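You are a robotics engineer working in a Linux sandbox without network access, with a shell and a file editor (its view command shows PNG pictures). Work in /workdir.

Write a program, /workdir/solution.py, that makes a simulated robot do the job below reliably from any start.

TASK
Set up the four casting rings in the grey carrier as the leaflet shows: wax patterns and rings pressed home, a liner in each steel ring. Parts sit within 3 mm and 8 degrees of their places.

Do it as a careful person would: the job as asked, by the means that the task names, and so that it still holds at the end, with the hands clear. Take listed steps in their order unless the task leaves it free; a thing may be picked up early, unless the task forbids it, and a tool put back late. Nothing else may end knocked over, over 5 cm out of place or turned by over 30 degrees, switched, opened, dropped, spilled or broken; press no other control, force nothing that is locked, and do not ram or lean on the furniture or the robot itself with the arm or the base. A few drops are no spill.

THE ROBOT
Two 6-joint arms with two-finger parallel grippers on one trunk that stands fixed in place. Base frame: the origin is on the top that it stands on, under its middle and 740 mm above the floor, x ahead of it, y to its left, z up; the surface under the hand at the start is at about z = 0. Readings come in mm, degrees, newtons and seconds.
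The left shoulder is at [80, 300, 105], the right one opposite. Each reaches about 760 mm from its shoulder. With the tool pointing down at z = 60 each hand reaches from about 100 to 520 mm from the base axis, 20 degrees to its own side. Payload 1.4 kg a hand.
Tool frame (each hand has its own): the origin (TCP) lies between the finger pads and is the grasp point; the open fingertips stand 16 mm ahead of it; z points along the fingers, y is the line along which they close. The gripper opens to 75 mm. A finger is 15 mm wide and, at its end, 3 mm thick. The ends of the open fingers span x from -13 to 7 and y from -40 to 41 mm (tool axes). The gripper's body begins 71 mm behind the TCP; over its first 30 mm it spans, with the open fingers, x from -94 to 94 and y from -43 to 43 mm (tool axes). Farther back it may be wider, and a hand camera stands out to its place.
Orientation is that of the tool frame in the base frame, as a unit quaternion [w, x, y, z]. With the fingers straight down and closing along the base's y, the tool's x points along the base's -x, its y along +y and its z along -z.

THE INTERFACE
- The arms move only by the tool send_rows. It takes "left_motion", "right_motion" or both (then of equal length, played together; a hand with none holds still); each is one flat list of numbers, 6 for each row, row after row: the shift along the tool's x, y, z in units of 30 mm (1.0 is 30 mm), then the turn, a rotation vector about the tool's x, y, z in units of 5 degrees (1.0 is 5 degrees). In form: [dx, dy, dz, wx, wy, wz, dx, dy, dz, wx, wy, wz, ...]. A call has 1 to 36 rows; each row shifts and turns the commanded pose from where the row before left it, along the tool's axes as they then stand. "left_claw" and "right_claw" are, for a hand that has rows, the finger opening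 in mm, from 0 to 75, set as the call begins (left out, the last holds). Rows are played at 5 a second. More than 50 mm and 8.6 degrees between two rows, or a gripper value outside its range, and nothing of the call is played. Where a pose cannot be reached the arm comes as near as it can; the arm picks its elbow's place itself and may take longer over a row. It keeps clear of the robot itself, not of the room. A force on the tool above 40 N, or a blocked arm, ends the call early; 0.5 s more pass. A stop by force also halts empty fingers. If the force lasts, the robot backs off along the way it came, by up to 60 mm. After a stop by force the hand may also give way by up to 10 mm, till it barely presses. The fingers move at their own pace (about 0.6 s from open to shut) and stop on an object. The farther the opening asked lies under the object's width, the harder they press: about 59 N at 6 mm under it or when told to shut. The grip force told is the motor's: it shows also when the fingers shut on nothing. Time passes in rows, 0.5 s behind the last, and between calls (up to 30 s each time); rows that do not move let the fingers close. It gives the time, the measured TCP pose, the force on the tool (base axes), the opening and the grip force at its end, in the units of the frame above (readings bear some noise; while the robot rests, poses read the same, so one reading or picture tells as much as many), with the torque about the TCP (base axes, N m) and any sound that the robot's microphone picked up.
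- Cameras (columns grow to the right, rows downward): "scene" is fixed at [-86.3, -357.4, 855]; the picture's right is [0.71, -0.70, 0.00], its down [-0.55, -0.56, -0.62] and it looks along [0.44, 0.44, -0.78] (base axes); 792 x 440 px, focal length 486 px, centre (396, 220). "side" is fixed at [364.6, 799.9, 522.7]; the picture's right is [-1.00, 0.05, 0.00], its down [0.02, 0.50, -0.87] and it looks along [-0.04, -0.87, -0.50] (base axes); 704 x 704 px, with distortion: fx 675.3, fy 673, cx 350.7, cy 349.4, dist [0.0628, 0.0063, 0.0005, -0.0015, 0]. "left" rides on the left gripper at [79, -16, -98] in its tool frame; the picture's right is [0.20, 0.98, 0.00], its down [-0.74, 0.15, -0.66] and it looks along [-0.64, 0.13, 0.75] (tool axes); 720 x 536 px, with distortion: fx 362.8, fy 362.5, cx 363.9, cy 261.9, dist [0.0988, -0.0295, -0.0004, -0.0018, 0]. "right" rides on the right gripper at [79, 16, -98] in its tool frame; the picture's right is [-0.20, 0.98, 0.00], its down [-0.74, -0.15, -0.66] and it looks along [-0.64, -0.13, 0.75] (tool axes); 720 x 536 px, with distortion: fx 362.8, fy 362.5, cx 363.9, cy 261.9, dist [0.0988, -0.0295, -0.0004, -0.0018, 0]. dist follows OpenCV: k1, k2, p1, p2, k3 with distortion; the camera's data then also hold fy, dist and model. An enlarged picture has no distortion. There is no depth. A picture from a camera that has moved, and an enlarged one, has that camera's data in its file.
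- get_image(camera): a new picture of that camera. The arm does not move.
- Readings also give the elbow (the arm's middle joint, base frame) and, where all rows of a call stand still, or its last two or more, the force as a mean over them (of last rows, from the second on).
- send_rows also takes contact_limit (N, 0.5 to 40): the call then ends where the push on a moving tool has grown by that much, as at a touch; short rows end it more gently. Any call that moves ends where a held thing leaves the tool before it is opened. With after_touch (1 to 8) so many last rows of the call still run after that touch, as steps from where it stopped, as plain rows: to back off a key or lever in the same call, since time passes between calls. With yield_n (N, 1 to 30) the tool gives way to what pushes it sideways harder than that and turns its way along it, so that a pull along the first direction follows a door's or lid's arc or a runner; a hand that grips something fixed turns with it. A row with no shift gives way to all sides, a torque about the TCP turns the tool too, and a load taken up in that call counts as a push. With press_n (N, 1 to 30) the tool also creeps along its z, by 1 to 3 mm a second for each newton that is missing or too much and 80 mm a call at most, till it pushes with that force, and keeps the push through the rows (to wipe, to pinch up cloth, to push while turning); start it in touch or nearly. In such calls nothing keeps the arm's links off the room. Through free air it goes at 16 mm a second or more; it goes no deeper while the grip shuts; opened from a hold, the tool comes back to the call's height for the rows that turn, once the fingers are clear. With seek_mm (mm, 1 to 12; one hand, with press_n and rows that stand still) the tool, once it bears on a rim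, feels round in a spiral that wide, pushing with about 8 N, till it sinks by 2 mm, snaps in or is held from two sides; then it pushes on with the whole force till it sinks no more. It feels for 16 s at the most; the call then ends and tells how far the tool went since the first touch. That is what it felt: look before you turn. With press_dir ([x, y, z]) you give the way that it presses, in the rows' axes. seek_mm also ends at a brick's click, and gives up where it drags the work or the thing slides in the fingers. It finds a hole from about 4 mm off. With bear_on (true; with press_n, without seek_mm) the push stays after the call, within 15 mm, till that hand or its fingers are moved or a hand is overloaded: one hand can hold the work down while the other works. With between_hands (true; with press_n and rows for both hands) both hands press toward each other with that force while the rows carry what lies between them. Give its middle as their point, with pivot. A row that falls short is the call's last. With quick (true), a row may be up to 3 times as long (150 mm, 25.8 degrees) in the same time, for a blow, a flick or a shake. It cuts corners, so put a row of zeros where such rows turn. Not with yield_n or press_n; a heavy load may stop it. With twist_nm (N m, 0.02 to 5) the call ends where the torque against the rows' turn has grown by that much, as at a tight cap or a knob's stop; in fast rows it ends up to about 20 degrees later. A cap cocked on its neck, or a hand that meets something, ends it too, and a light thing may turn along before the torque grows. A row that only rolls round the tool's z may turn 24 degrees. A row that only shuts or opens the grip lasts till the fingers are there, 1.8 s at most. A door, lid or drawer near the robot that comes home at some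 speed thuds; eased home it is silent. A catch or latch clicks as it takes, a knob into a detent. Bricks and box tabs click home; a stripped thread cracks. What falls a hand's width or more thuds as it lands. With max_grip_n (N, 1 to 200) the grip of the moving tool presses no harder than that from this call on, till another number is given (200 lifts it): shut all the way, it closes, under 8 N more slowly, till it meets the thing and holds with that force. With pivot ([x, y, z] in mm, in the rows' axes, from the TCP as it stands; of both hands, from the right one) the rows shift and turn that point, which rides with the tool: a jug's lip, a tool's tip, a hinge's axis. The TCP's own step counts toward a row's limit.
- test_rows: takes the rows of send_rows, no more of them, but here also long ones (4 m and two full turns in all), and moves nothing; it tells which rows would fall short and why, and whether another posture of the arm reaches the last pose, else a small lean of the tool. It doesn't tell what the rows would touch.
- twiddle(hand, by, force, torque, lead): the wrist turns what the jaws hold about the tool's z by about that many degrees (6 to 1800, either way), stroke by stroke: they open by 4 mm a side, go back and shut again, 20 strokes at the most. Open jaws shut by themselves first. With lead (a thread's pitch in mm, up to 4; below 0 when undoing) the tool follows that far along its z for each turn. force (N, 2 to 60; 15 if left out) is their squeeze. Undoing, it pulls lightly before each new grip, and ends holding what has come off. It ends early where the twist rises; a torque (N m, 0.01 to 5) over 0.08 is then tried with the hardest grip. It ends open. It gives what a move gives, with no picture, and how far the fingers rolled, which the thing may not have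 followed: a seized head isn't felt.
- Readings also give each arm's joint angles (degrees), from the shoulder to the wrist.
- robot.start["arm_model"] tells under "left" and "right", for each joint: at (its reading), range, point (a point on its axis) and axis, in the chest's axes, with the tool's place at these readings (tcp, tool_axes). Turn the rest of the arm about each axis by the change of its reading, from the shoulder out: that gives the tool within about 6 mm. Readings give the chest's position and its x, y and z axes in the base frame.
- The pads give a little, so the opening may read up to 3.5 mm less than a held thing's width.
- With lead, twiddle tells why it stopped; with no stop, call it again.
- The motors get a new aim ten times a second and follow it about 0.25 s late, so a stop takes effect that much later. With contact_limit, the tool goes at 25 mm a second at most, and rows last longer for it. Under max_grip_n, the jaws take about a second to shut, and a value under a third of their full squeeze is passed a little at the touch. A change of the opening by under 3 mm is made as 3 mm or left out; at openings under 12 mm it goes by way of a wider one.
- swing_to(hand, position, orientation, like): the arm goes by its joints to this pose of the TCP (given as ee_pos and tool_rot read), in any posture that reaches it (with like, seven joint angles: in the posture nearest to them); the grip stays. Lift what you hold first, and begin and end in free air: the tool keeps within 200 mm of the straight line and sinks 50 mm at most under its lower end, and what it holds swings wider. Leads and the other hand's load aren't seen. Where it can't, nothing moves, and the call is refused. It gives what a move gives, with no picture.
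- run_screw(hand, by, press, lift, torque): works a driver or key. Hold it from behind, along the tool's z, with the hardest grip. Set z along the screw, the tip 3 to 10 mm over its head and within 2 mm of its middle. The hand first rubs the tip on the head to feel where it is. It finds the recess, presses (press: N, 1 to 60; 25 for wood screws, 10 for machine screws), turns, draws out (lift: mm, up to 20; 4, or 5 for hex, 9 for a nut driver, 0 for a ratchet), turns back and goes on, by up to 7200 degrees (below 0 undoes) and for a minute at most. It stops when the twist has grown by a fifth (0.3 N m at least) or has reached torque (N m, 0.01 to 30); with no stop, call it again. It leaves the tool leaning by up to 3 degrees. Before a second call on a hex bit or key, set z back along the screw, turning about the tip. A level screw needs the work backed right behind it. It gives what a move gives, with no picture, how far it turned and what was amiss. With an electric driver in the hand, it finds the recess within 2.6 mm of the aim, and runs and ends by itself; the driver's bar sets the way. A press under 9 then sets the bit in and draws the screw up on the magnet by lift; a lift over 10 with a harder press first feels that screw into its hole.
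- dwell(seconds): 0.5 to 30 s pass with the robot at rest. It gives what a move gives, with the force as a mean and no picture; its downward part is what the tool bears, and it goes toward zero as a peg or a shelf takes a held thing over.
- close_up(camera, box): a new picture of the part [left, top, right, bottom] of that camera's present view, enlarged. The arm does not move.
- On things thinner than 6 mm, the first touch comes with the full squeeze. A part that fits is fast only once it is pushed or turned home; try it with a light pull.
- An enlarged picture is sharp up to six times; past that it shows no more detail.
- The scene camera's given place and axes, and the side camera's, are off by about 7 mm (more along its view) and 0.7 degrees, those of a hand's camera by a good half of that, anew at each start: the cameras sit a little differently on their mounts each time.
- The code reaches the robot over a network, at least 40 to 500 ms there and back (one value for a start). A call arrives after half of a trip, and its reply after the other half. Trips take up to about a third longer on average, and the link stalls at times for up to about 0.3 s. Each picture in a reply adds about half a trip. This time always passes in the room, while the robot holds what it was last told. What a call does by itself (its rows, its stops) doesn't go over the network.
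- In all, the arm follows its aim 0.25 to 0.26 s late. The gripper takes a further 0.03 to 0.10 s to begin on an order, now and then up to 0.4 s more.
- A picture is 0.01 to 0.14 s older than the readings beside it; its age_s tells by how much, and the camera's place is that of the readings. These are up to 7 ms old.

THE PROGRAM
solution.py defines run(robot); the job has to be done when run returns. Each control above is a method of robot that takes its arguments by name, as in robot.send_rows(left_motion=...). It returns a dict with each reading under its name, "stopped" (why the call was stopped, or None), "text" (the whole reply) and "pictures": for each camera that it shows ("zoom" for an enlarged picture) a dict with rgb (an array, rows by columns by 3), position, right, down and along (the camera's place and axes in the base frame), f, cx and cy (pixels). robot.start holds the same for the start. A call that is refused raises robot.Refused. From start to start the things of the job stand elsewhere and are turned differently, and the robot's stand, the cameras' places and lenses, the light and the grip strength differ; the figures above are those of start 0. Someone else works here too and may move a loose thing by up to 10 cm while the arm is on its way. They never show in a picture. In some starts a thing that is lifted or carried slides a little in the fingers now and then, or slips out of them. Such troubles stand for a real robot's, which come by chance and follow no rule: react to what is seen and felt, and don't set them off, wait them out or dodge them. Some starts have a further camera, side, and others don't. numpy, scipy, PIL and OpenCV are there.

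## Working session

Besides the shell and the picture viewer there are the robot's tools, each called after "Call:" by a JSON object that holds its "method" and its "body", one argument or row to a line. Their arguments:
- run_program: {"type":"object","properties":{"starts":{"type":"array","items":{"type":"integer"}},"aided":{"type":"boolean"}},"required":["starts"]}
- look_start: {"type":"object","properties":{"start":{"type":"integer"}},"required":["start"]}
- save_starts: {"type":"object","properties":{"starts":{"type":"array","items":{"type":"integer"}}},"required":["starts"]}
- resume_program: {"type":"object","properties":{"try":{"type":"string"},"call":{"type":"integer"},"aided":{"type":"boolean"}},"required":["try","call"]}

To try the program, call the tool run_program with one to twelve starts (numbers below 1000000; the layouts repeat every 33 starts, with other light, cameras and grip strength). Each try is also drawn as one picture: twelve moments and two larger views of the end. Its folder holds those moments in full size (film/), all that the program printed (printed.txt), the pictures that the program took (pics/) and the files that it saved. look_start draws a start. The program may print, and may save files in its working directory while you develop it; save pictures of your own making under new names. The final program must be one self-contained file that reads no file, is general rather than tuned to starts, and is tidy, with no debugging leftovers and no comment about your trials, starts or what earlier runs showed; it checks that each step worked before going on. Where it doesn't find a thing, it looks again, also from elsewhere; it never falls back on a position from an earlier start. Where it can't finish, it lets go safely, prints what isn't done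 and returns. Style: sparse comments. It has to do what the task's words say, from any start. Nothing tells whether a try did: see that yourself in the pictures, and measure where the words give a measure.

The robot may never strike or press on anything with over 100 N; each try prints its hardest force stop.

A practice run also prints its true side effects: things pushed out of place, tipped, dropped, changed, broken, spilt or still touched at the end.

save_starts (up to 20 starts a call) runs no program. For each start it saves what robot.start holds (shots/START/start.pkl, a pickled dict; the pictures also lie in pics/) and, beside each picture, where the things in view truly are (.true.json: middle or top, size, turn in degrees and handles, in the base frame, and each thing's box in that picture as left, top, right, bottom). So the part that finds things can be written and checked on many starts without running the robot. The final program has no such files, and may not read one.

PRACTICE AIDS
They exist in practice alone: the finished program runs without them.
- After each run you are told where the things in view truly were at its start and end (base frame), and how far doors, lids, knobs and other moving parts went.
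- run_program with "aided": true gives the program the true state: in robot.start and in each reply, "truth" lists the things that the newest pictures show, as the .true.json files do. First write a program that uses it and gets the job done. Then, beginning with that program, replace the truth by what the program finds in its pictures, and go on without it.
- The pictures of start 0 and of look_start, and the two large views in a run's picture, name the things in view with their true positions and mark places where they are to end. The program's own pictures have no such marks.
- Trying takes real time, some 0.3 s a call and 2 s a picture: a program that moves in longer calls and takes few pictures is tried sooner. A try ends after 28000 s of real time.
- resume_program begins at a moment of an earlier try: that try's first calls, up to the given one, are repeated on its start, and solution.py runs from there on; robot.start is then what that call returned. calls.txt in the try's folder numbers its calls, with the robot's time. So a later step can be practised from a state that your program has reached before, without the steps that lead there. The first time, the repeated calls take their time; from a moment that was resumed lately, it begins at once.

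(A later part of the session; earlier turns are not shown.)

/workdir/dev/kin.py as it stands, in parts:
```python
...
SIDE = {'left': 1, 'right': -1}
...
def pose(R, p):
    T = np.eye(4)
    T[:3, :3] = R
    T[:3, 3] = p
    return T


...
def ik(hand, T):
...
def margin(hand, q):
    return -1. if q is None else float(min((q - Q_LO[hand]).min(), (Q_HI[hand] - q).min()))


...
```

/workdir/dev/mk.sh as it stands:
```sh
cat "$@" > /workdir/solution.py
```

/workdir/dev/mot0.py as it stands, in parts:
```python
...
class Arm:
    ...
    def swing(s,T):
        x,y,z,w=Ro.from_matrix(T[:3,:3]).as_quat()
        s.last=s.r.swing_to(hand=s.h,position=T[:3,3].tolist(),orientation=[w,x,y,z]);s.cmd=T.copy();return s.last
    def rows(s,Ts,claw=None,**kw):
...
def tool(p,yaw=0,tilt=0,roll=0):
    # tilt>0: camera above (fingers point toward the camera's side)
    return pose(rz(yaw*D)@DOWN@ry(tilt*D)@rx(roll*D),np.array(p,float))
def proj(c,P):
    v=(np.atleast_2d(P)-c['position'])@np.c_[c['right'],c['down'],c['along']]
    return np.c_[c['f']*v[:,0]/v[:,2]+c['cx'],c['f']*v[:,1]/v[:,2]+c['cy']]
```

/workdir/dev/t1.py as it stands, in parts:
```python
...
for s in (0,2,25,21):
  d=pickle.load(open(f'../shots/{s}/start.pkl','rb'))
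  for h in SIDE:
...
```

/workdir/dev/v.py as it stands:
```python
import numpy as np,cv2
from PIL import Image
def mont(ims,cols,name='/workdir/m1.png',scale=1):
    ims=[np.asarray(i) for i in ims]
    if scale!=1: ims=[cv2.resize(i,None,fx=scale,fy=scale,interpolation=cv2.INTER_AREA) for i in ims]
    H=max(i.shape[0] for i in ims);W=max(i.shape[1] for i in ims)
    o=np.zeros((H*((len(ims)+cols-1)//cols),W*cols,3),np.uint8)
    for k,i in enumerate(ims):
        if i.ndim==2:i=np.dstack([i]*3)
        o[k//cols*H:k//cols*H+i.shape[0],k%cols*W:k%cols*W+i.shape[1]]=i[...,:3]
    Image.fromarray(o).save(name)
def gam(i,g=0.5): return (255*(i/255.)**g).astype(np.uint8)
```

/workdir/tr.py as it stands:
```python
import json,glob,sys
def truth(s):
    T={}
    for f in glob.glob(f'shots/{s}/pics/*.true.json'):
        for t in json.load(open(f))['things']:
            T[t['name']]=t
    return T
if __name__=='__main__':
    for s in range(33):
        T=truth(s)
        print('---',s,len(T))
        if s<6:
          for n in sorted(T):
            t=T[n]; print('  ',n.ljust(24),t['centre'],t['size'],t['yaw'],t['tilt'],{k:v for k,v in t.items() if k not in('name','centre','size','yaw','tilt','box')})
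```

View /workdir/m1.png

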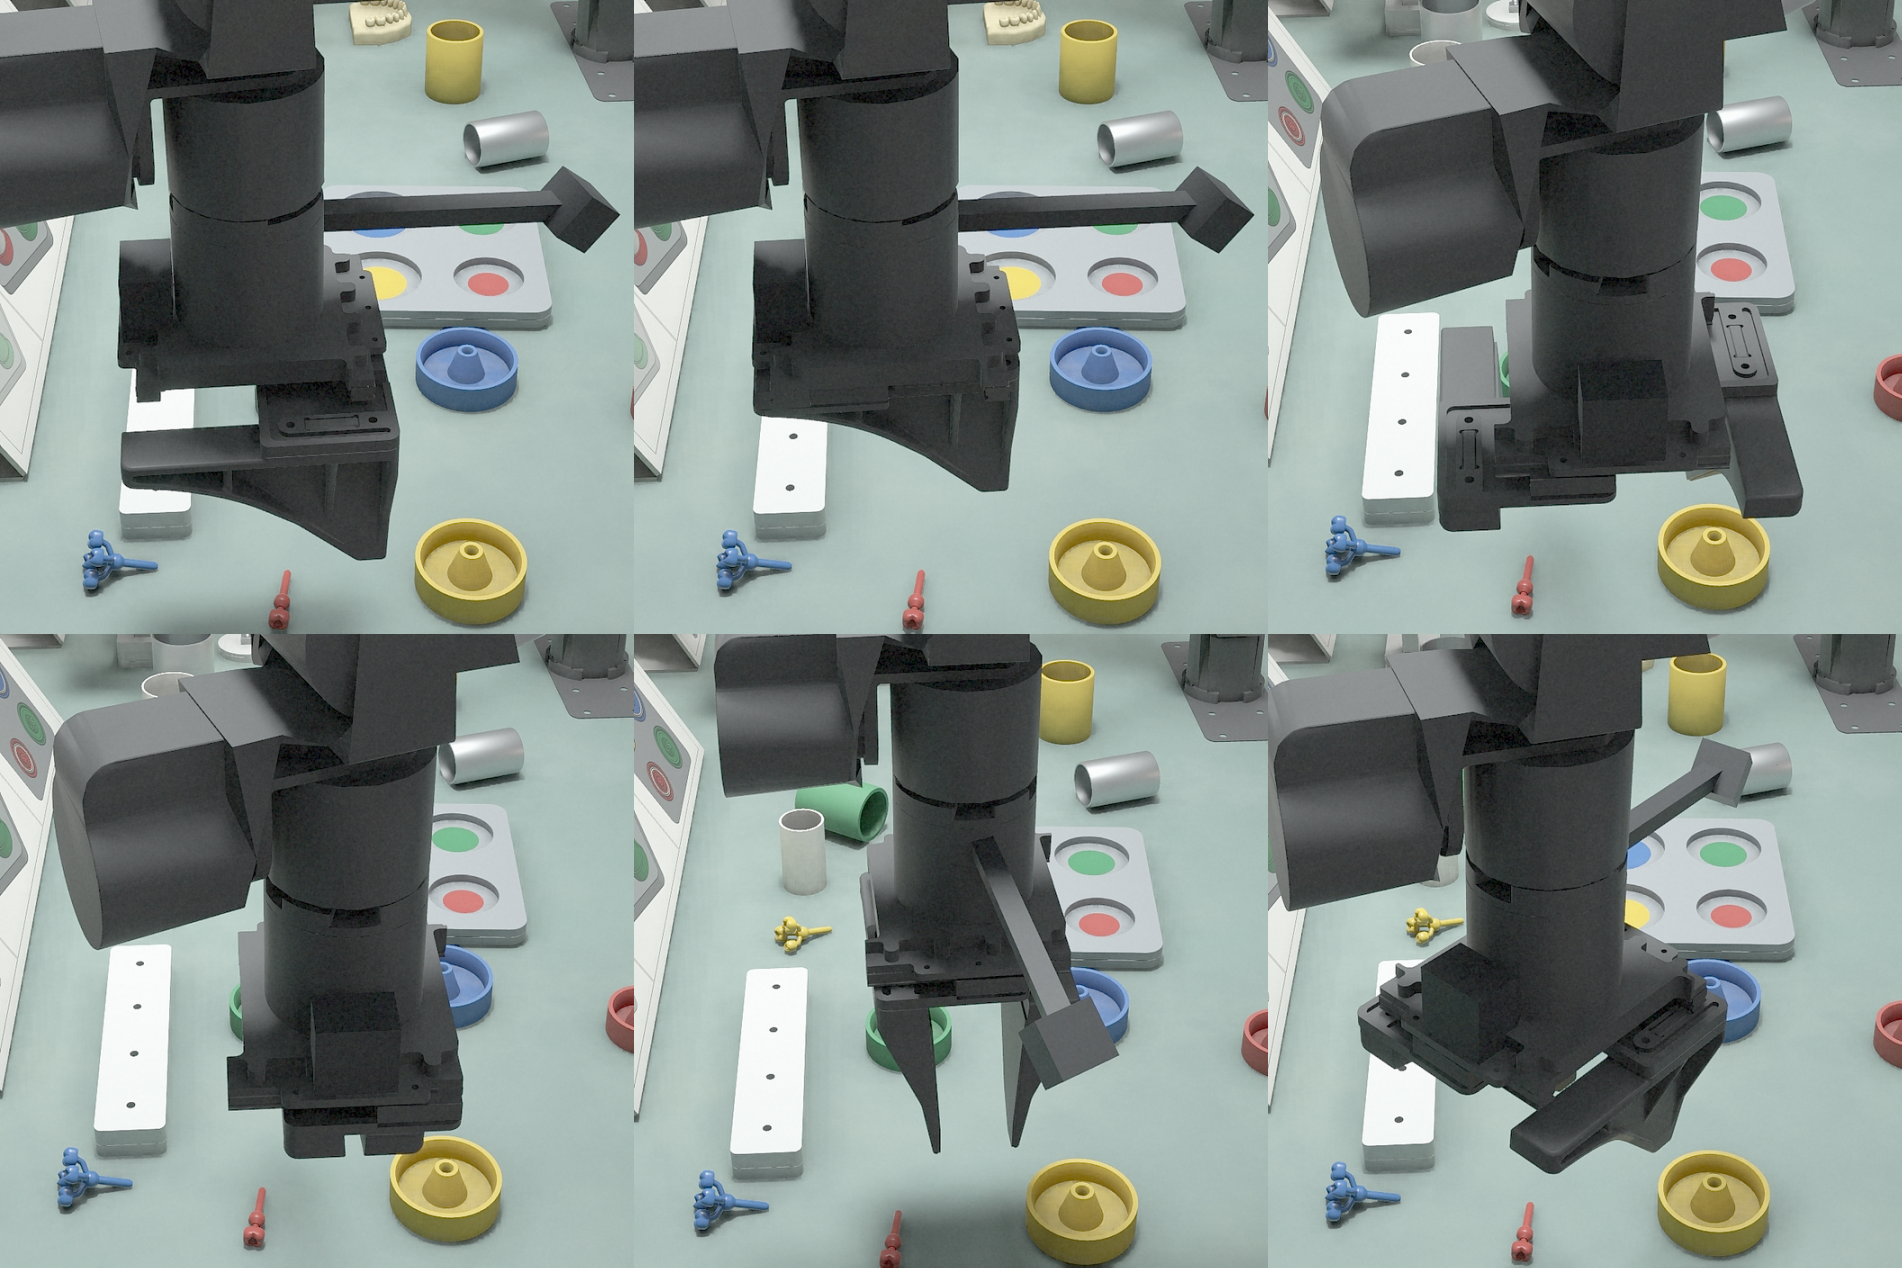

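View /workdir/m2.png

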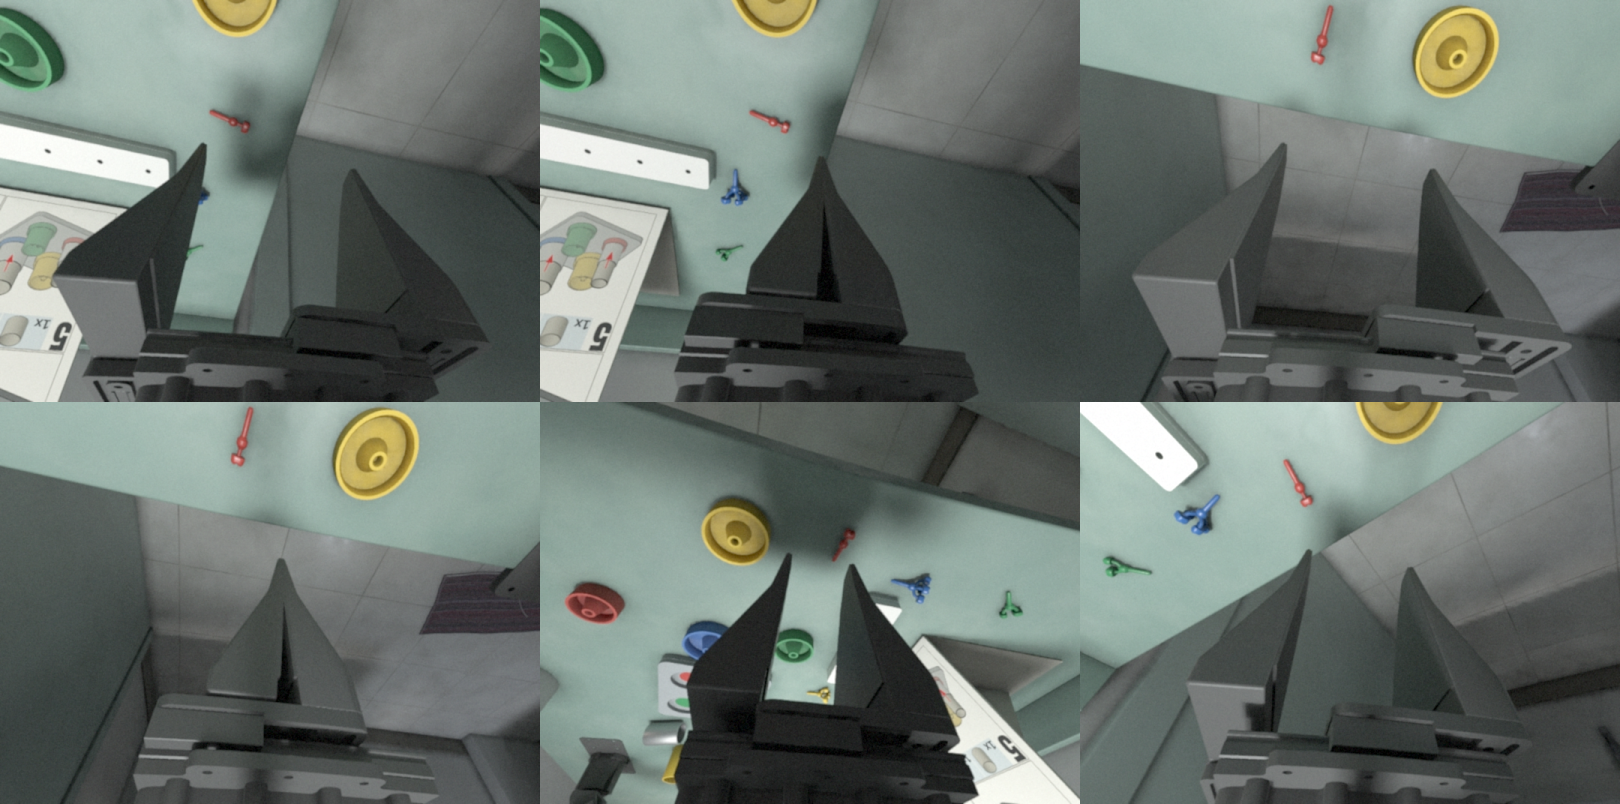

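```bash
cd /workdir/dev; cat > e.py <<'E'
def run(robot):
    L=Arm(robot,'left');side=robot.start['pictures']['side']
    out=[]
    def shot(c,h):
        T=L.T
        u=proj(side,T[:3,3]+T[:3,:3]@c)[0]
        r=robot.close_up(camera='side',box=[int(u[0]-h),int(u[1]-h),int(u[0]+h),int(u[1]+h)])
        out.append((T,r['pictures']['zoom'],L.last['left_width']))
    p=np.array([330,300,110.])
    v=side['position']-p;v/=np.linalg.norm(v)
    x=np.cross(v,[0,0,-1]);x/=np.linalg.norm(x)
    T1=pose(np.c_[x,v,np.cross(x,v)],p)
    T2=pose(np.c_[v,-x,np.cross(v,-x)],p)
    for T,w in ((T1,0),(T2,75),(T2,10)):
        print(ik('left',T)/D)
        L.swing(T);r=L.rows([T]*5,claw=w)
        shot([-15,0,-90],165);shot([-15,0,-20],75)
    pickle.dump(out,open('out.pkl','wb'))
E
sh mk.sh kin.py mot0.py e.py
```

```text
(no output)
```

Call:
{"method": "run_program", "body": {
  "starts": [0]
}}

```text
start 0: the program ran to its end; ended at 10 s after 12 calls; force stops 0; side effects: none; picture: runs/006_start0/film.png
truly, at the start (base frame, mm): ring carrier middle [255.0, 19.0, 7.0], turned -95.0 degrees; red sprue base middle [139.0, 183.0, 11.0], turned 15.0 degrees; small ring liner middle [411.0, -13.0, 25.0], turned -34.0 degrees; green sprue base middle [348.0, 161.0, 11.0], turned -32.0 degrees; yellow sprue base middle [270.0, 302.0, 11.0], turned 79.0 degrees; blue sprue base middle [249.0, 145.0, 11.0], turned -90.0 degrees; large ring liner middle [410.0, -181.0, 25.0], turned -113.0 degrees; red wax pattern middle [361.0, 310.0, 4.0], turned -158.0 degrees; small steel ring middle [183.0, -115.0, 17.0], turned -75.0 degrees; green wax pattern middle [554.0, 286.0, 4.0], turned 41.0 degrees; green silicone ring middle [385.0, -84.0, 20.0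], turned 52.0 degrees; yellow wax pattern middle [409.0, 51.0, 6.0], turned -55.0 degrees; yellow silicone ring middle [207.0, -226.0, 27.0], turned -127.0 degrees; blue wax pattern middle [440.0, 285.0, 7.0], turned 82.0 degrees; large steel ring middle [403.0, -268.0, 27.0], turned -160.0 degrees; green post middle [442.0, -338.0, 53.0], turned -90.0 degrees
truly, at the end (base frame, mm): ring carrier middle [255.0, 19.0, 7.0], turned -95.0 degrees; red sprue base middle [139.0, 183.0, 11.0], turned 15.0 degrees; small ring liner middle [411.0, -13.0, 25.0], turned -34.0 degrees; green sprue base middle [348.0, 161.0, 11.0], turned -32.0 degrees; yellow sprue base middle [270.0, 302.0, 11.0], turned 79.0 degrees; blue sprue base middle [249.0, 145.0, 11.0], turned -90.0 degrees; large ring liner middle [410.0, -181.0, 25.0], turned -113.0 degrees; red wax pattern middle [361.0, 310.0, 4.0], turned -158.0 degrees; small steel ring middle [183.0, -115.0, 17.0], turned -75.0 degrees; green wax pattern middle [554.0, 286.0, 4.0], turned 41.0 degrees; green silicone ring middle [385.0, -84.0, 20.0], turned 52.0 degrees; yellow wax pattern middle [409.0, 51.0, 6.0], turned -55.0 degrees; yellow silicone ring middle [207.0, -226.0, 27.0], turned -127.0 degrees; blue wax pattern middle [440.0, 285.0, 7.0], turned 82.0 degrees; large steel ring middle [403.0, -268.0, 27.0], turned -160.0 degrees; green post middle [442.0, -338.0, 53.0], turned -90.0 degrees
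[-19.48  16.17   8.55 -12.29  37.77  19.79]
[-28.15  13.2   19.43 -13.98  35.44 -59.8 ]
[-28.15  13.2   19.43 -13.98  35.44 -59.8 ]
```

```bash
cd /workdir/dev; cat > t2.py <<'E'
from v import *
from kin import *
import pickle
o=pickle.load(open('../runs/006_start0/out.pkl','rb'))
ims=[]
for k,(T,c,w) in enumerate(o):
    s=3.4 if k%2==0 else 6
    a=(np.arange(720)-360)/s+(-15 if k<2 else 0);b=(np.arange(720)-360)/s+(-80 if k%2==0 else -25)
    if k==1:a-=25
    A,B=np.meshgrid(a,b)
    P=np.dstack([A,0*A,B]) if k<2 else np.dstack([0*A,A,B])
    v=(P@T[:3,:3].T+T[:3,3]-c['position'])@np.c_[c['right'],c['down'],c['along']]
    im=cv2.remap(gam(c['rgb']),(c['f']*v[...,0]/v[...,2]+c['cx']).astype('f4'),(c['f']*v[...,1]/v[...,2]+c['cy']).astype('f4'),1)
    for g in range(-200,201,20 if k%2==0 else 10):
        x=int(round((g-a[0])*s));y=int(round((g-b[0])*s))
        if 0<=x<720: im[:,x]=im[:,x]//2+np.array([127,0,0],np.uint8);cv2.putText(im,str(g),(x+2,12),0,.4,(255,255,0))
        if 0<=y<720: im[y]=im[y]//2+np.array([127,0,0],np.uint8);cv2.putText(im,str(g),(2,y-2),0,.4,(255,255,0))
    ims.append(im)
mont([ims[i] for i in (0,1,2,5)],2)
E
python3 t2.py
```

```text
(no output)
```

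View /workdir/m1.png

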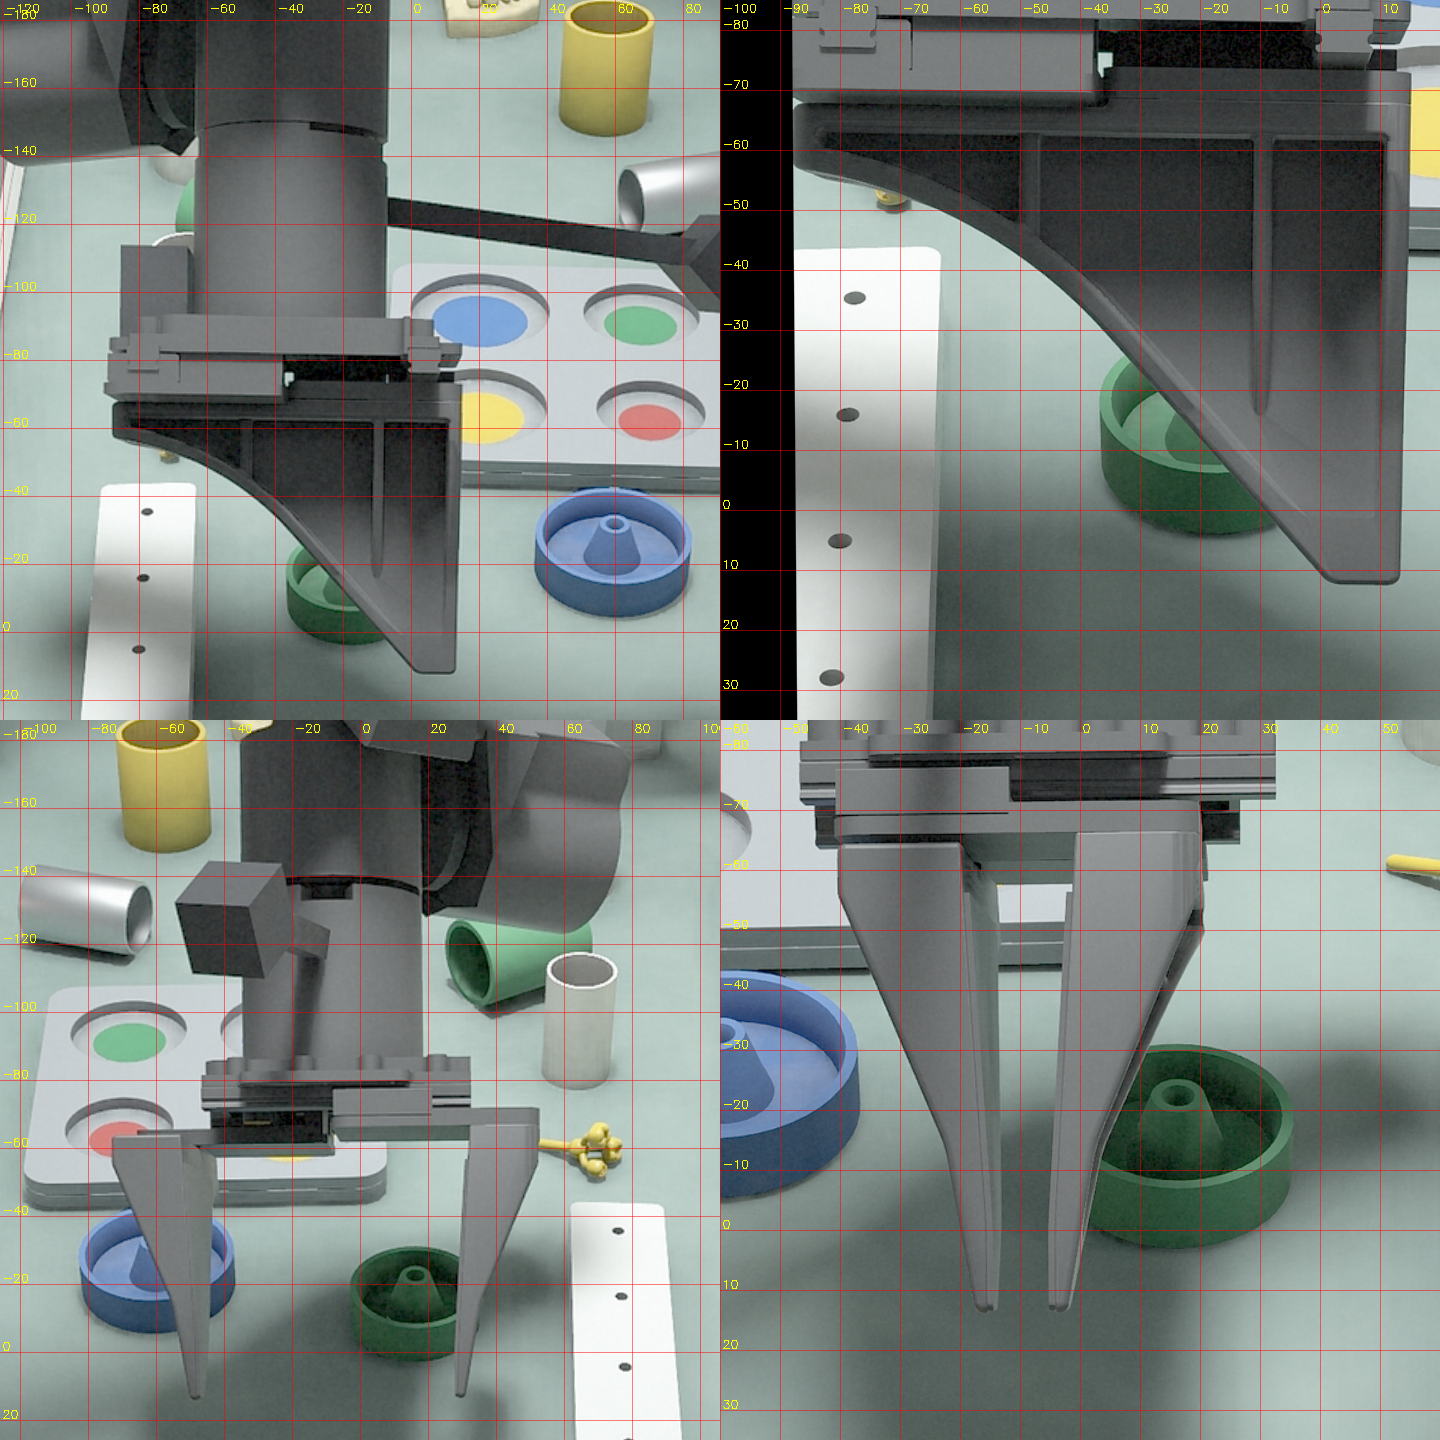

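```bash
cd /workdir/dev; cat >> mot0.py <<'E'
def camT(hand):
    s=SIDE[hand]
    R=np.array([[0.2026*s,0.9793,0],[-0.7383,0.1528*s,-0.6570],[-0.6434,0.1331*s,0.7539]]).T
    u,_,v=np.linalg.svd(R)
    return pose(u@v,[78.,-16.*s,-98.])
def look(hand,P,dist,yaw,tilt,off=(0,-0.35)):
    T=tool([0,0,0],yaw,tilt);C=T@camT(hand)
    d=C[:3,:3]@np.array([off[0],off[1],1.]);d/=np.linalg.norm(d)
    T[:3,3]=np.array(P)-d*dist-C[:3,3]
    return T
def zoom(robot,hand,P,half):
    c=robot.get_image(camera=hand)['pictures'][hand]
    u=proj(c,P)[0];h=half*c['f']/((np.array(P)-c['position'])@c['along'])
    b=[max(0,u[0]-h*4/3),max(0,u[1]-h),min(720,u[0]+h*4/3),min(536,u[1]+h)]
    return c,robot.close_up(camera=hand,box=[int(v) for v in b])['pictures']['zoom']
E
cat > e.py <<'E'
def run(robot):
    A={h:Arm(robot,h) for h in SIDE}
    T={t['name']:np.array(t['centre']) for t in robot.start['truth']}
    out=[]
    for h,n,half,views in (('left','red wax pattern',28,[(0,30),(-60,0)]),('left','blue wax pattern',28,[(0,20),(-80,-10)]),('left','green wax pattern',28,[(0,-10),(-60,0)]),('left','yellow wax pattern',28,[(-40,20),(-100,0)]),
        ('left','yellow sprue base',34,[(0,30),(0,-10)]),('left','red sprue base',34,[(-50,30),(-50,-10)]),('left','ring carrier',100,[(-50,30),(-50,-10)])):
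        for yaw,tilt in views:
            d=200 if half<50 else 260
            G=look(h,T[n],d,yaw,tilt)
            q=ik(h,G);print(n,G[:3,3],margin(h,q)/D)
            if margin(h,q)<0 or G[2,3]<75:continue
            A[h].swing(G);A[h].rows([G]*3)
            out.append((n,A[h].last,*zoom(robot,h,T[n],half)))
    pickle.dump(out,open('out.pkl','wb'))
E
sh mk.sh kin.py mot0.py e.py; cat > t3.py <<'E'
exec(open('kin.py').read());exec(open('mot0.py').read())
for P in ([361,310,4],[440,285,4],[554,286,4],[409,51,4],[270,302,11],[139,183,11],[255,19,7]):
  print(P,[(t,look('left',P,200,0,t)[2,3].round(),round(margin('left',ik('left',look('left',P,200,0,t)))/D)) for t in (-20,-10,0,10,20,30,40)])
E
python3 t3.py | sed 's/np.float64//g'
```

```text
[361, 310, 4] [(-20, (88.0), 40), (-10, (91.0), 29), (0, (92.0), 17), (10, (89.0), 5), (20, (85.0), -9), (30, (77.0), -30), (40, (68.0), -57)]
[440, 285, 4] [(-20, (88.0), 40), (-10, (91.0), 25), (0, (92.0), 8), (10, (89.0), -16), (20, (85.0), -57), (30, (77.0), -57), (40, (68.0), -57)]
[554, 286, 4] [(-20, (88.0), 29), (-10, (91.0), -57), (0, (92.0), -57), (10, (89.0), -57), (20, (85.0), -57), (30, (77.0), -57), (40, (68.0), -57)]
[409, 51, 4] [(-20, (88.0), 31), (-10, (91.0), 17), (0, (92.0), -2), (10, (89.0), -57), (20, (85.0), -57), (30, (77.0), -57), (40, (68.0), -57)]
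[270, 302, 11] [(-20, (95.0), 32), (-10, (98.0), 26), (0, (99.0), 19), (10, (96.0), 11), (20, (92.0), 2), (30, (84.0), -6), (40, (75.0), -16)]
[139, 183, 11] [(-20, (95.0), 13), (-10, (98.0), 15), (0, (99.0), 14), (10, (96.0), 12), (20, (92.0), 9), (30, (84.0), 5), (40, (75.0), 1)]
[255, 19, 7] [(-20, (91.0), 29), (-10, (94.0), 23), (0, (95.0), 15), (10, (92.0), 6), (20, (88.0), -4), (30, (80.0), -17), (40, (71.0), -57)]
```

```bash
cd /workdir/dev; cat > e.py <<'E'
def run(robot):
    A={h:Arm(robot,h) for h in SIDE}
    T={t['name']:np.array(t['centre']) for t in robot.start['truth']}
    out=[]
    for h,n,half,views in (('left','red wax pattern',28,[(90,25),(0,-10)]),('left','blue wax pattern',28,[(-90,20),(0,-10)]),('left','green wax pattern',28,[(0,-20),(-60,-20)]),('left','yellow wax pattern',28,[(-40,-15),(-130,20)]),
        ('left','yellow sprue base',34,[(90,25),(0,-20)]),('left','red sprue base',34,[(-50,25),(-50,-20)]),('left','ring carrier',100,[(-130,20),(-50,-20)])):
        for yaw,tilt in views:
            d=200 if half<50 else 260
            G=look(h,T[n],d,yaw,tilt)
            q=ik(h,G)
            if margin(h,q)<0 or G[2,3]<75:print('skip',n,yaw);continue
            A[h].swing(G);A[h].rows([G]*3)
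            out.append((n,A[h].last,*zoom(robot,h,T[n],half)))
    pickle.dump(out,open('out.pkl','wb'))
E
sh mk.sh kin.py mot0.py e.py
```

```text
(no output)
```

Call:
{"method": "run_program", "body": {
  "starts": [0],
  "aided": true
}}

```text
start 0: the program crashed; ended at 23 s after 36 calls; force stops 1, the hardest at 55 N; side effects: ar leaflet was pushed out of place; ar plate up was pushed out of place; ar rack was pushed out of place; picture: runs/007_start0/film.png
truly, at the start (base frame, mm): ring carrier middle [255.0, 19.0, 7.0], turned -95.0 degrees; red sprue base middle [139.0, 183.0, 11.0], turned 15.0 degrees; small ring liner middle [411.0, -13.0, 25.0], turned -34.0 degrees; green sprue base middle [348.0, 161.0, 11.0], turned -32.0 degrees; yellow sprue base middle [270.0, 302.0, 11.0], turned 79.0 degrees; blue sprue base middle [249.0, 145.0, 11.0], turned -90.0 degrees; large ring liner middle [410.0, -181.0, 25.0], turned -113.0 degrees; red wax pattern middle [361.0, 310.0, 4.0], turned -158.0 degrees; small steel ring middle [183.0, -115.0, 17.0], turned -75.0 degrees; green wax pattern middle [554.0, 286.0, 4.0], turned 41.0 degrees; green silicone ring middle [385.0, -84.0, 20.0], turned 52.0 degrees; yellow wax pattern middle [409.0, 51.0, 6.0], turned -55.0 degrees; yellow silicone ring middle [207.0, -226.0, 27.0], turned -127.0 degrees; blue wax pattern middle [440.0, 285.0, 7.0], turned 82.0 degrees; large steel ring middle [403.0, -268.0, 27.0], turned -160.0 degrees; green post middle [442.0, -338.0, 53.0], turned -90.0 degrees
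truly, at the end (base frame, mm): ring carrier middle [252.0, 19.0, 7.0], turned -97.0 degrees; red sprue base middle [139.0, 183.0, 11.0], turned 15.0 degrees; small ring liner middle [305.0, -85.0, 25.0], turned 26.0 degrees; green sprue base middle [348.0, 161.0, 11.0], turned -32.0 degrees; yellow sprue base middle [270.0, 302.0, 11.0], turned 79.0 degrees; blue sprue base middle [249.0, 145.0, 11.0], turned -90.0 degrees; large ring liner middle [339.0, -229.0, 25.0], turned -124.0 degrees; red wax pattern middle [361.0, 310.0, 4.0], turned -158.0 degrees; small steel ring middle [183.0, -115.0, 17.0], turned -75.0 degrees; green wax pattern middle [554.0, 286.0, 4.0], turned 41.0 degrees; green silicone ring middle [116.0, -205.0, 20.0], turned -161.0 degrees; yellow wax pattern middle [340.0, -28.0, 6.0], turned 7.0 degrees; yellow silicone ring middle [207.0, -226.0, 27.0], turned -127.0 degrees; blue wax pattern middle [440.0, 285.0, 7.0], turned 82.0 degrees; large steel ring middle [322.0, -305.0, 27.0], turned 175.0 degrees; leaflet middle [488.0, -238.0, 133.0], turned -78.0 degrees
Traceback (most recent call last):
  File "solution.py", line 174, in run
    out.append((n,A[h].last,*zoom(robot,h,T[n],half)))
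                             ~~~~^^^^^^^^^^^^^^^^^^^
  File "solution.py", line 161, in zoom
    return c,robot.close_up(camera=hand,box=[int(v) for v in b])['pictures']['zoom']
             ~~~~~~~~~~~~~~^^^^^^^^^^^^^^^^^^^^^^^^^^^^^^^^^^^^^
Refused: -168 is not a number from 0 to 720
```

```bash
cd /workdir/dev; python3 -c "
from v import *
import pickle,glob
o=pickle.load(open(sorted(glob.glob('../runs/*/out.pkl'))[-1],'rb'))
print([(x[0],x[3]['f']) for x in o])
mont([gam(x[3]['rgb'],.7) for x in o],4,scale=.66)
"
```

```text
Traceback (most recent call last):
  File "<string>", line 5, in <module>
    print([(x[0],x[3]['f']) for x in o])
                 ~^^^
IndexError: tuple index out of range
```

View /workdir/m1.png

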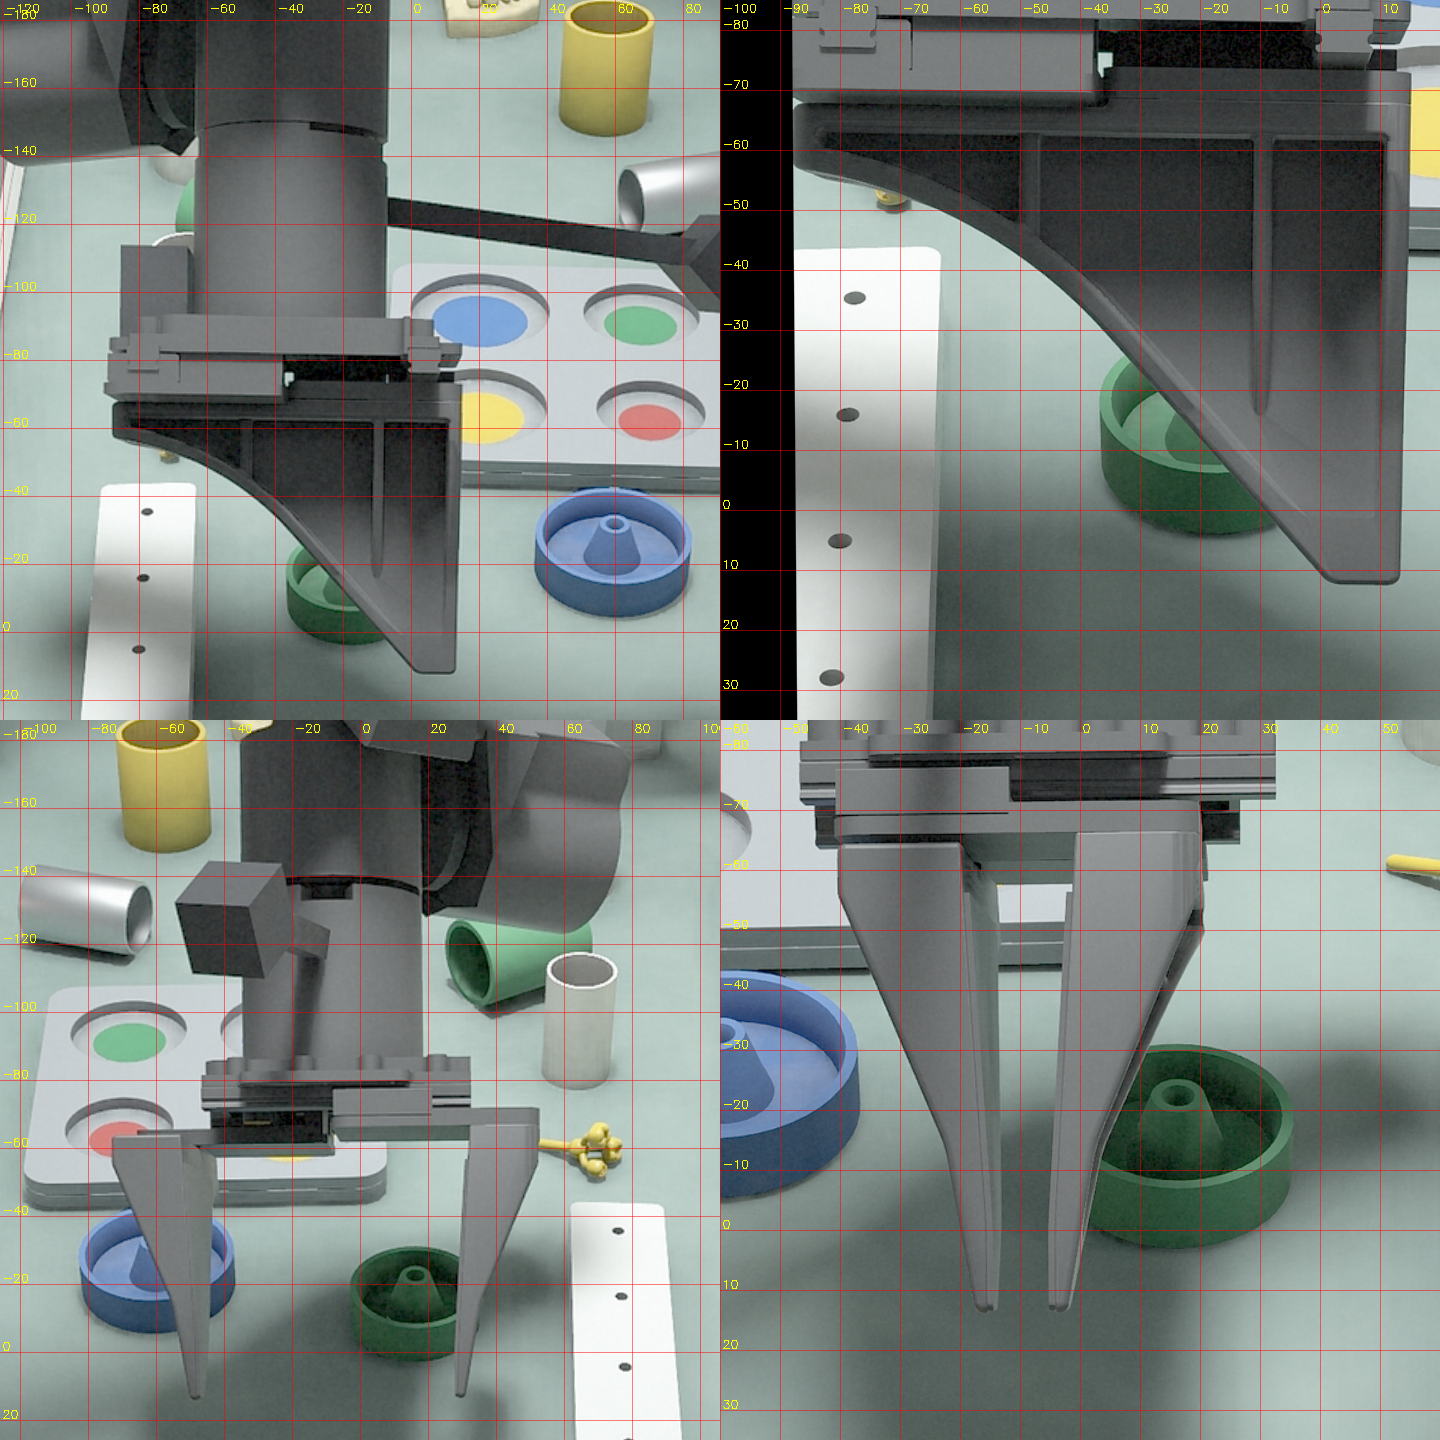

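```bash
cd /workdir/dev; python3 -c "
from v import *
import glob
fs=sorted(glob.glob('../runs/007*/pics/*zoom.png'));print(len(fs))
mont([gam(np.array(Image.open(f)),.7) for f in fs[:6]],3,scale=.75)
"; python3 - <<'E'
import sys;sys.path.insert(0,'/workdir')
import os;os.chdir('/workdir')
from tr import *
for s in range(33):
    T=truth(s)
    print(s,[(n,t['centre'],t['size'],t['yaw']) for n,t in T.items() if not any(k in n for k in('sprue','wax','ring','post'))],end=' ')
E
```

```text
8
0 [] 1 [] 2 [('articulator frame', [307.0, -275.0, 11.0], [122.0, 145.0, 21.0], -90.0)] 3 [] 4 [('incisal pin', [439.0, -337.0, 49.0], [14.0, 14.0, 86.0], -90.0)] 5 [] 6 [] 7 [] 8 [('incisal pin', [439.0, -337.0, 49.0], [14.0, 14.0, 86.0], -90.0)] 9 [] 10 [('incisal pin', [439.0, -237.0, 49.0], [14.0, 14.0, 86.0], -90.0)] 11 [] 12 [] 13 [] 14 [('incisal pin', [439.0, -237.0, 49.0], [14.0, 14.0, 86.0], -90.0), ('green upper model', [343.0, -245.0, 14.0], [62.0, 54.0, 28.0], -90.0)] 15 [] 16 [('incisal pin', [439.0, -237.0, 49.0], [14.0, 14.0, 86.0], -90.0)] 17 [] 18 [] 19 [] 20 [('incisal pin', [439.0, -337.0, 49.0], [14.0, 14.0, 86.0], -90.0)] 21 [] 22 [('articulator frame', [307.0, -275.0, 11.0], [122.0, 145.0, 21.0], -90.0)] 23 [] 24 [('incisal pin', [439.0, -237.0, 49.0], [14.0, 14.0, 86.0], -90.0)] 25 [('upper arm', [376.0, -390.0, 8.0], [112.0, 127.0, 16.0], -90.0)] 26 [] 27 [] 28 [('incisal pin', [439.0, -237.0, 49.0], [14.0, 14.0, 86.0], -90.0)] 29 [] 30 [('incisal pin', [389.0, -187.0, 49.0], [14.0, 14.0, 86.0], -90.0), ('leaflet', [558.0, -325.0, 133.0], [420.0, 193.0, 265.0], -90.0)] 31 [] 32 [] 
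```

View /workdir/m1.png

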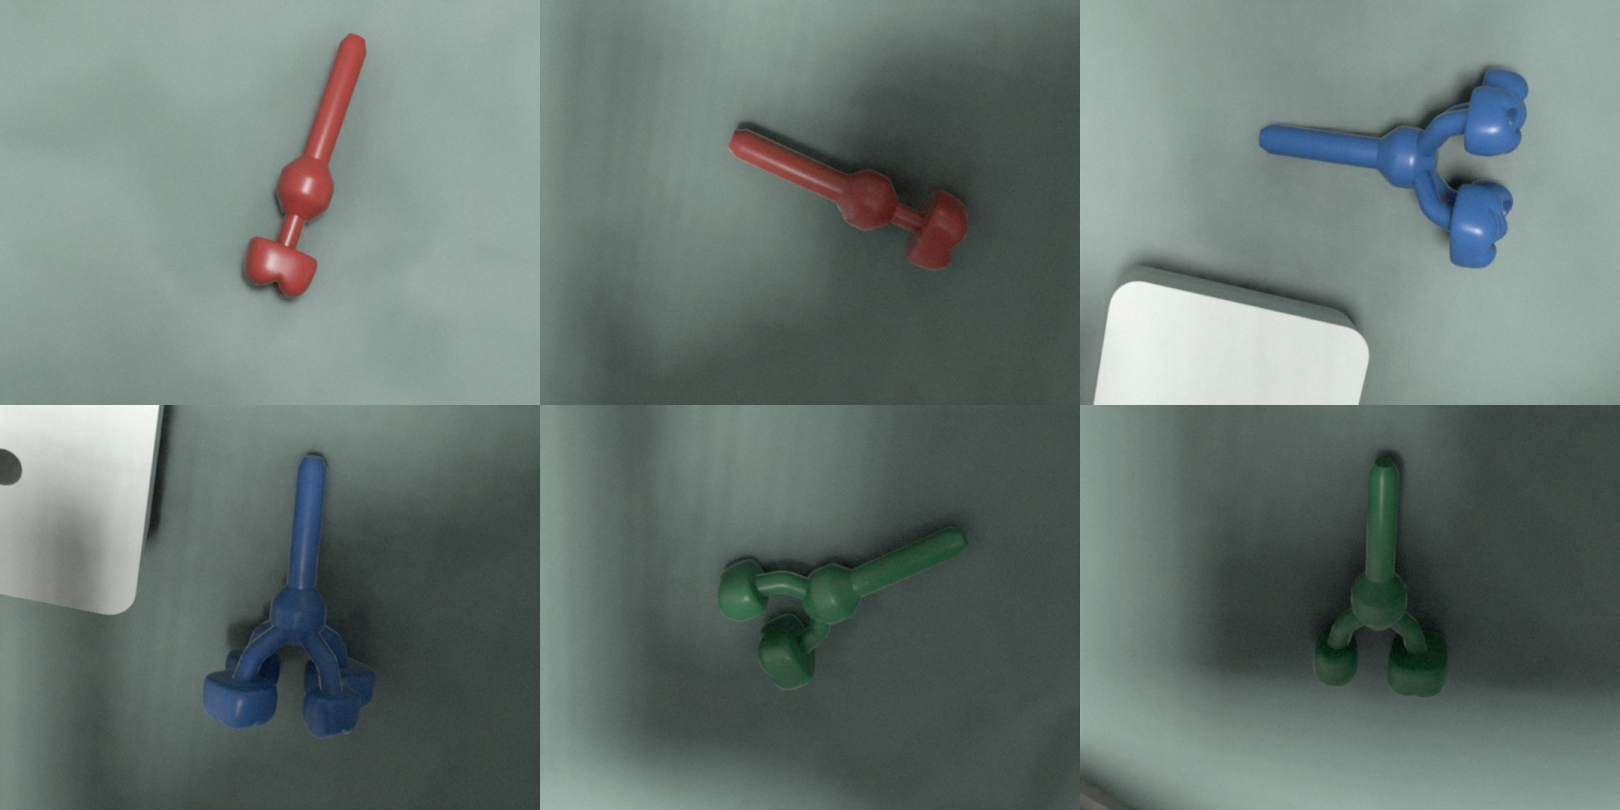

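```bash
cd /workdir/dev; cat > t4.py <<'E'
from v import *
import pickle
ims=[]
for s in (0,1,2,3,5,9,12,15,25,29,30,7):
    c=pickle.load(open(f'../shots/{s}/start.pkl','rb'))['pictures']['scene']
    ys=800-np.arange(0,1400,2.2);xs=800-np.arange(0,950,2.2)
    Y,X=np.meshgrid(ys,xs)
    v=(np.dstack([X,Y,0*X])-c['position'])@np.c_[c['right'],c['down'],c['along']]
    im=cv2.remap(gam(c['rgb'],.7),(c['f']*v[...,0]/v[...,2]+c['cx']).astype('f4'),(c['f']*v[...,1]/v[...,2]+c['cy']).astype('f4'),1)
    for g in range(-600,801,100):
        x=int(round((800-g)/2.2))
        if x<im.shape[1]: im[::3,x]=(255,0,0);cv2.putText(im,str(g),(x+2,12),0,.35,(255,255,0))
        if x<im.shape[0]: im[x,::3]=(255,0,0);cv2.putText(im,str(g),(2,x-2),0,.35,(255,255,0))
    cv2.putText(im,str(s),(30,40),0,1,(255,255,0),2)
    ims.append(im)
mont(ims,3)
E
python3 t4.py
```

```text
(no output)
```

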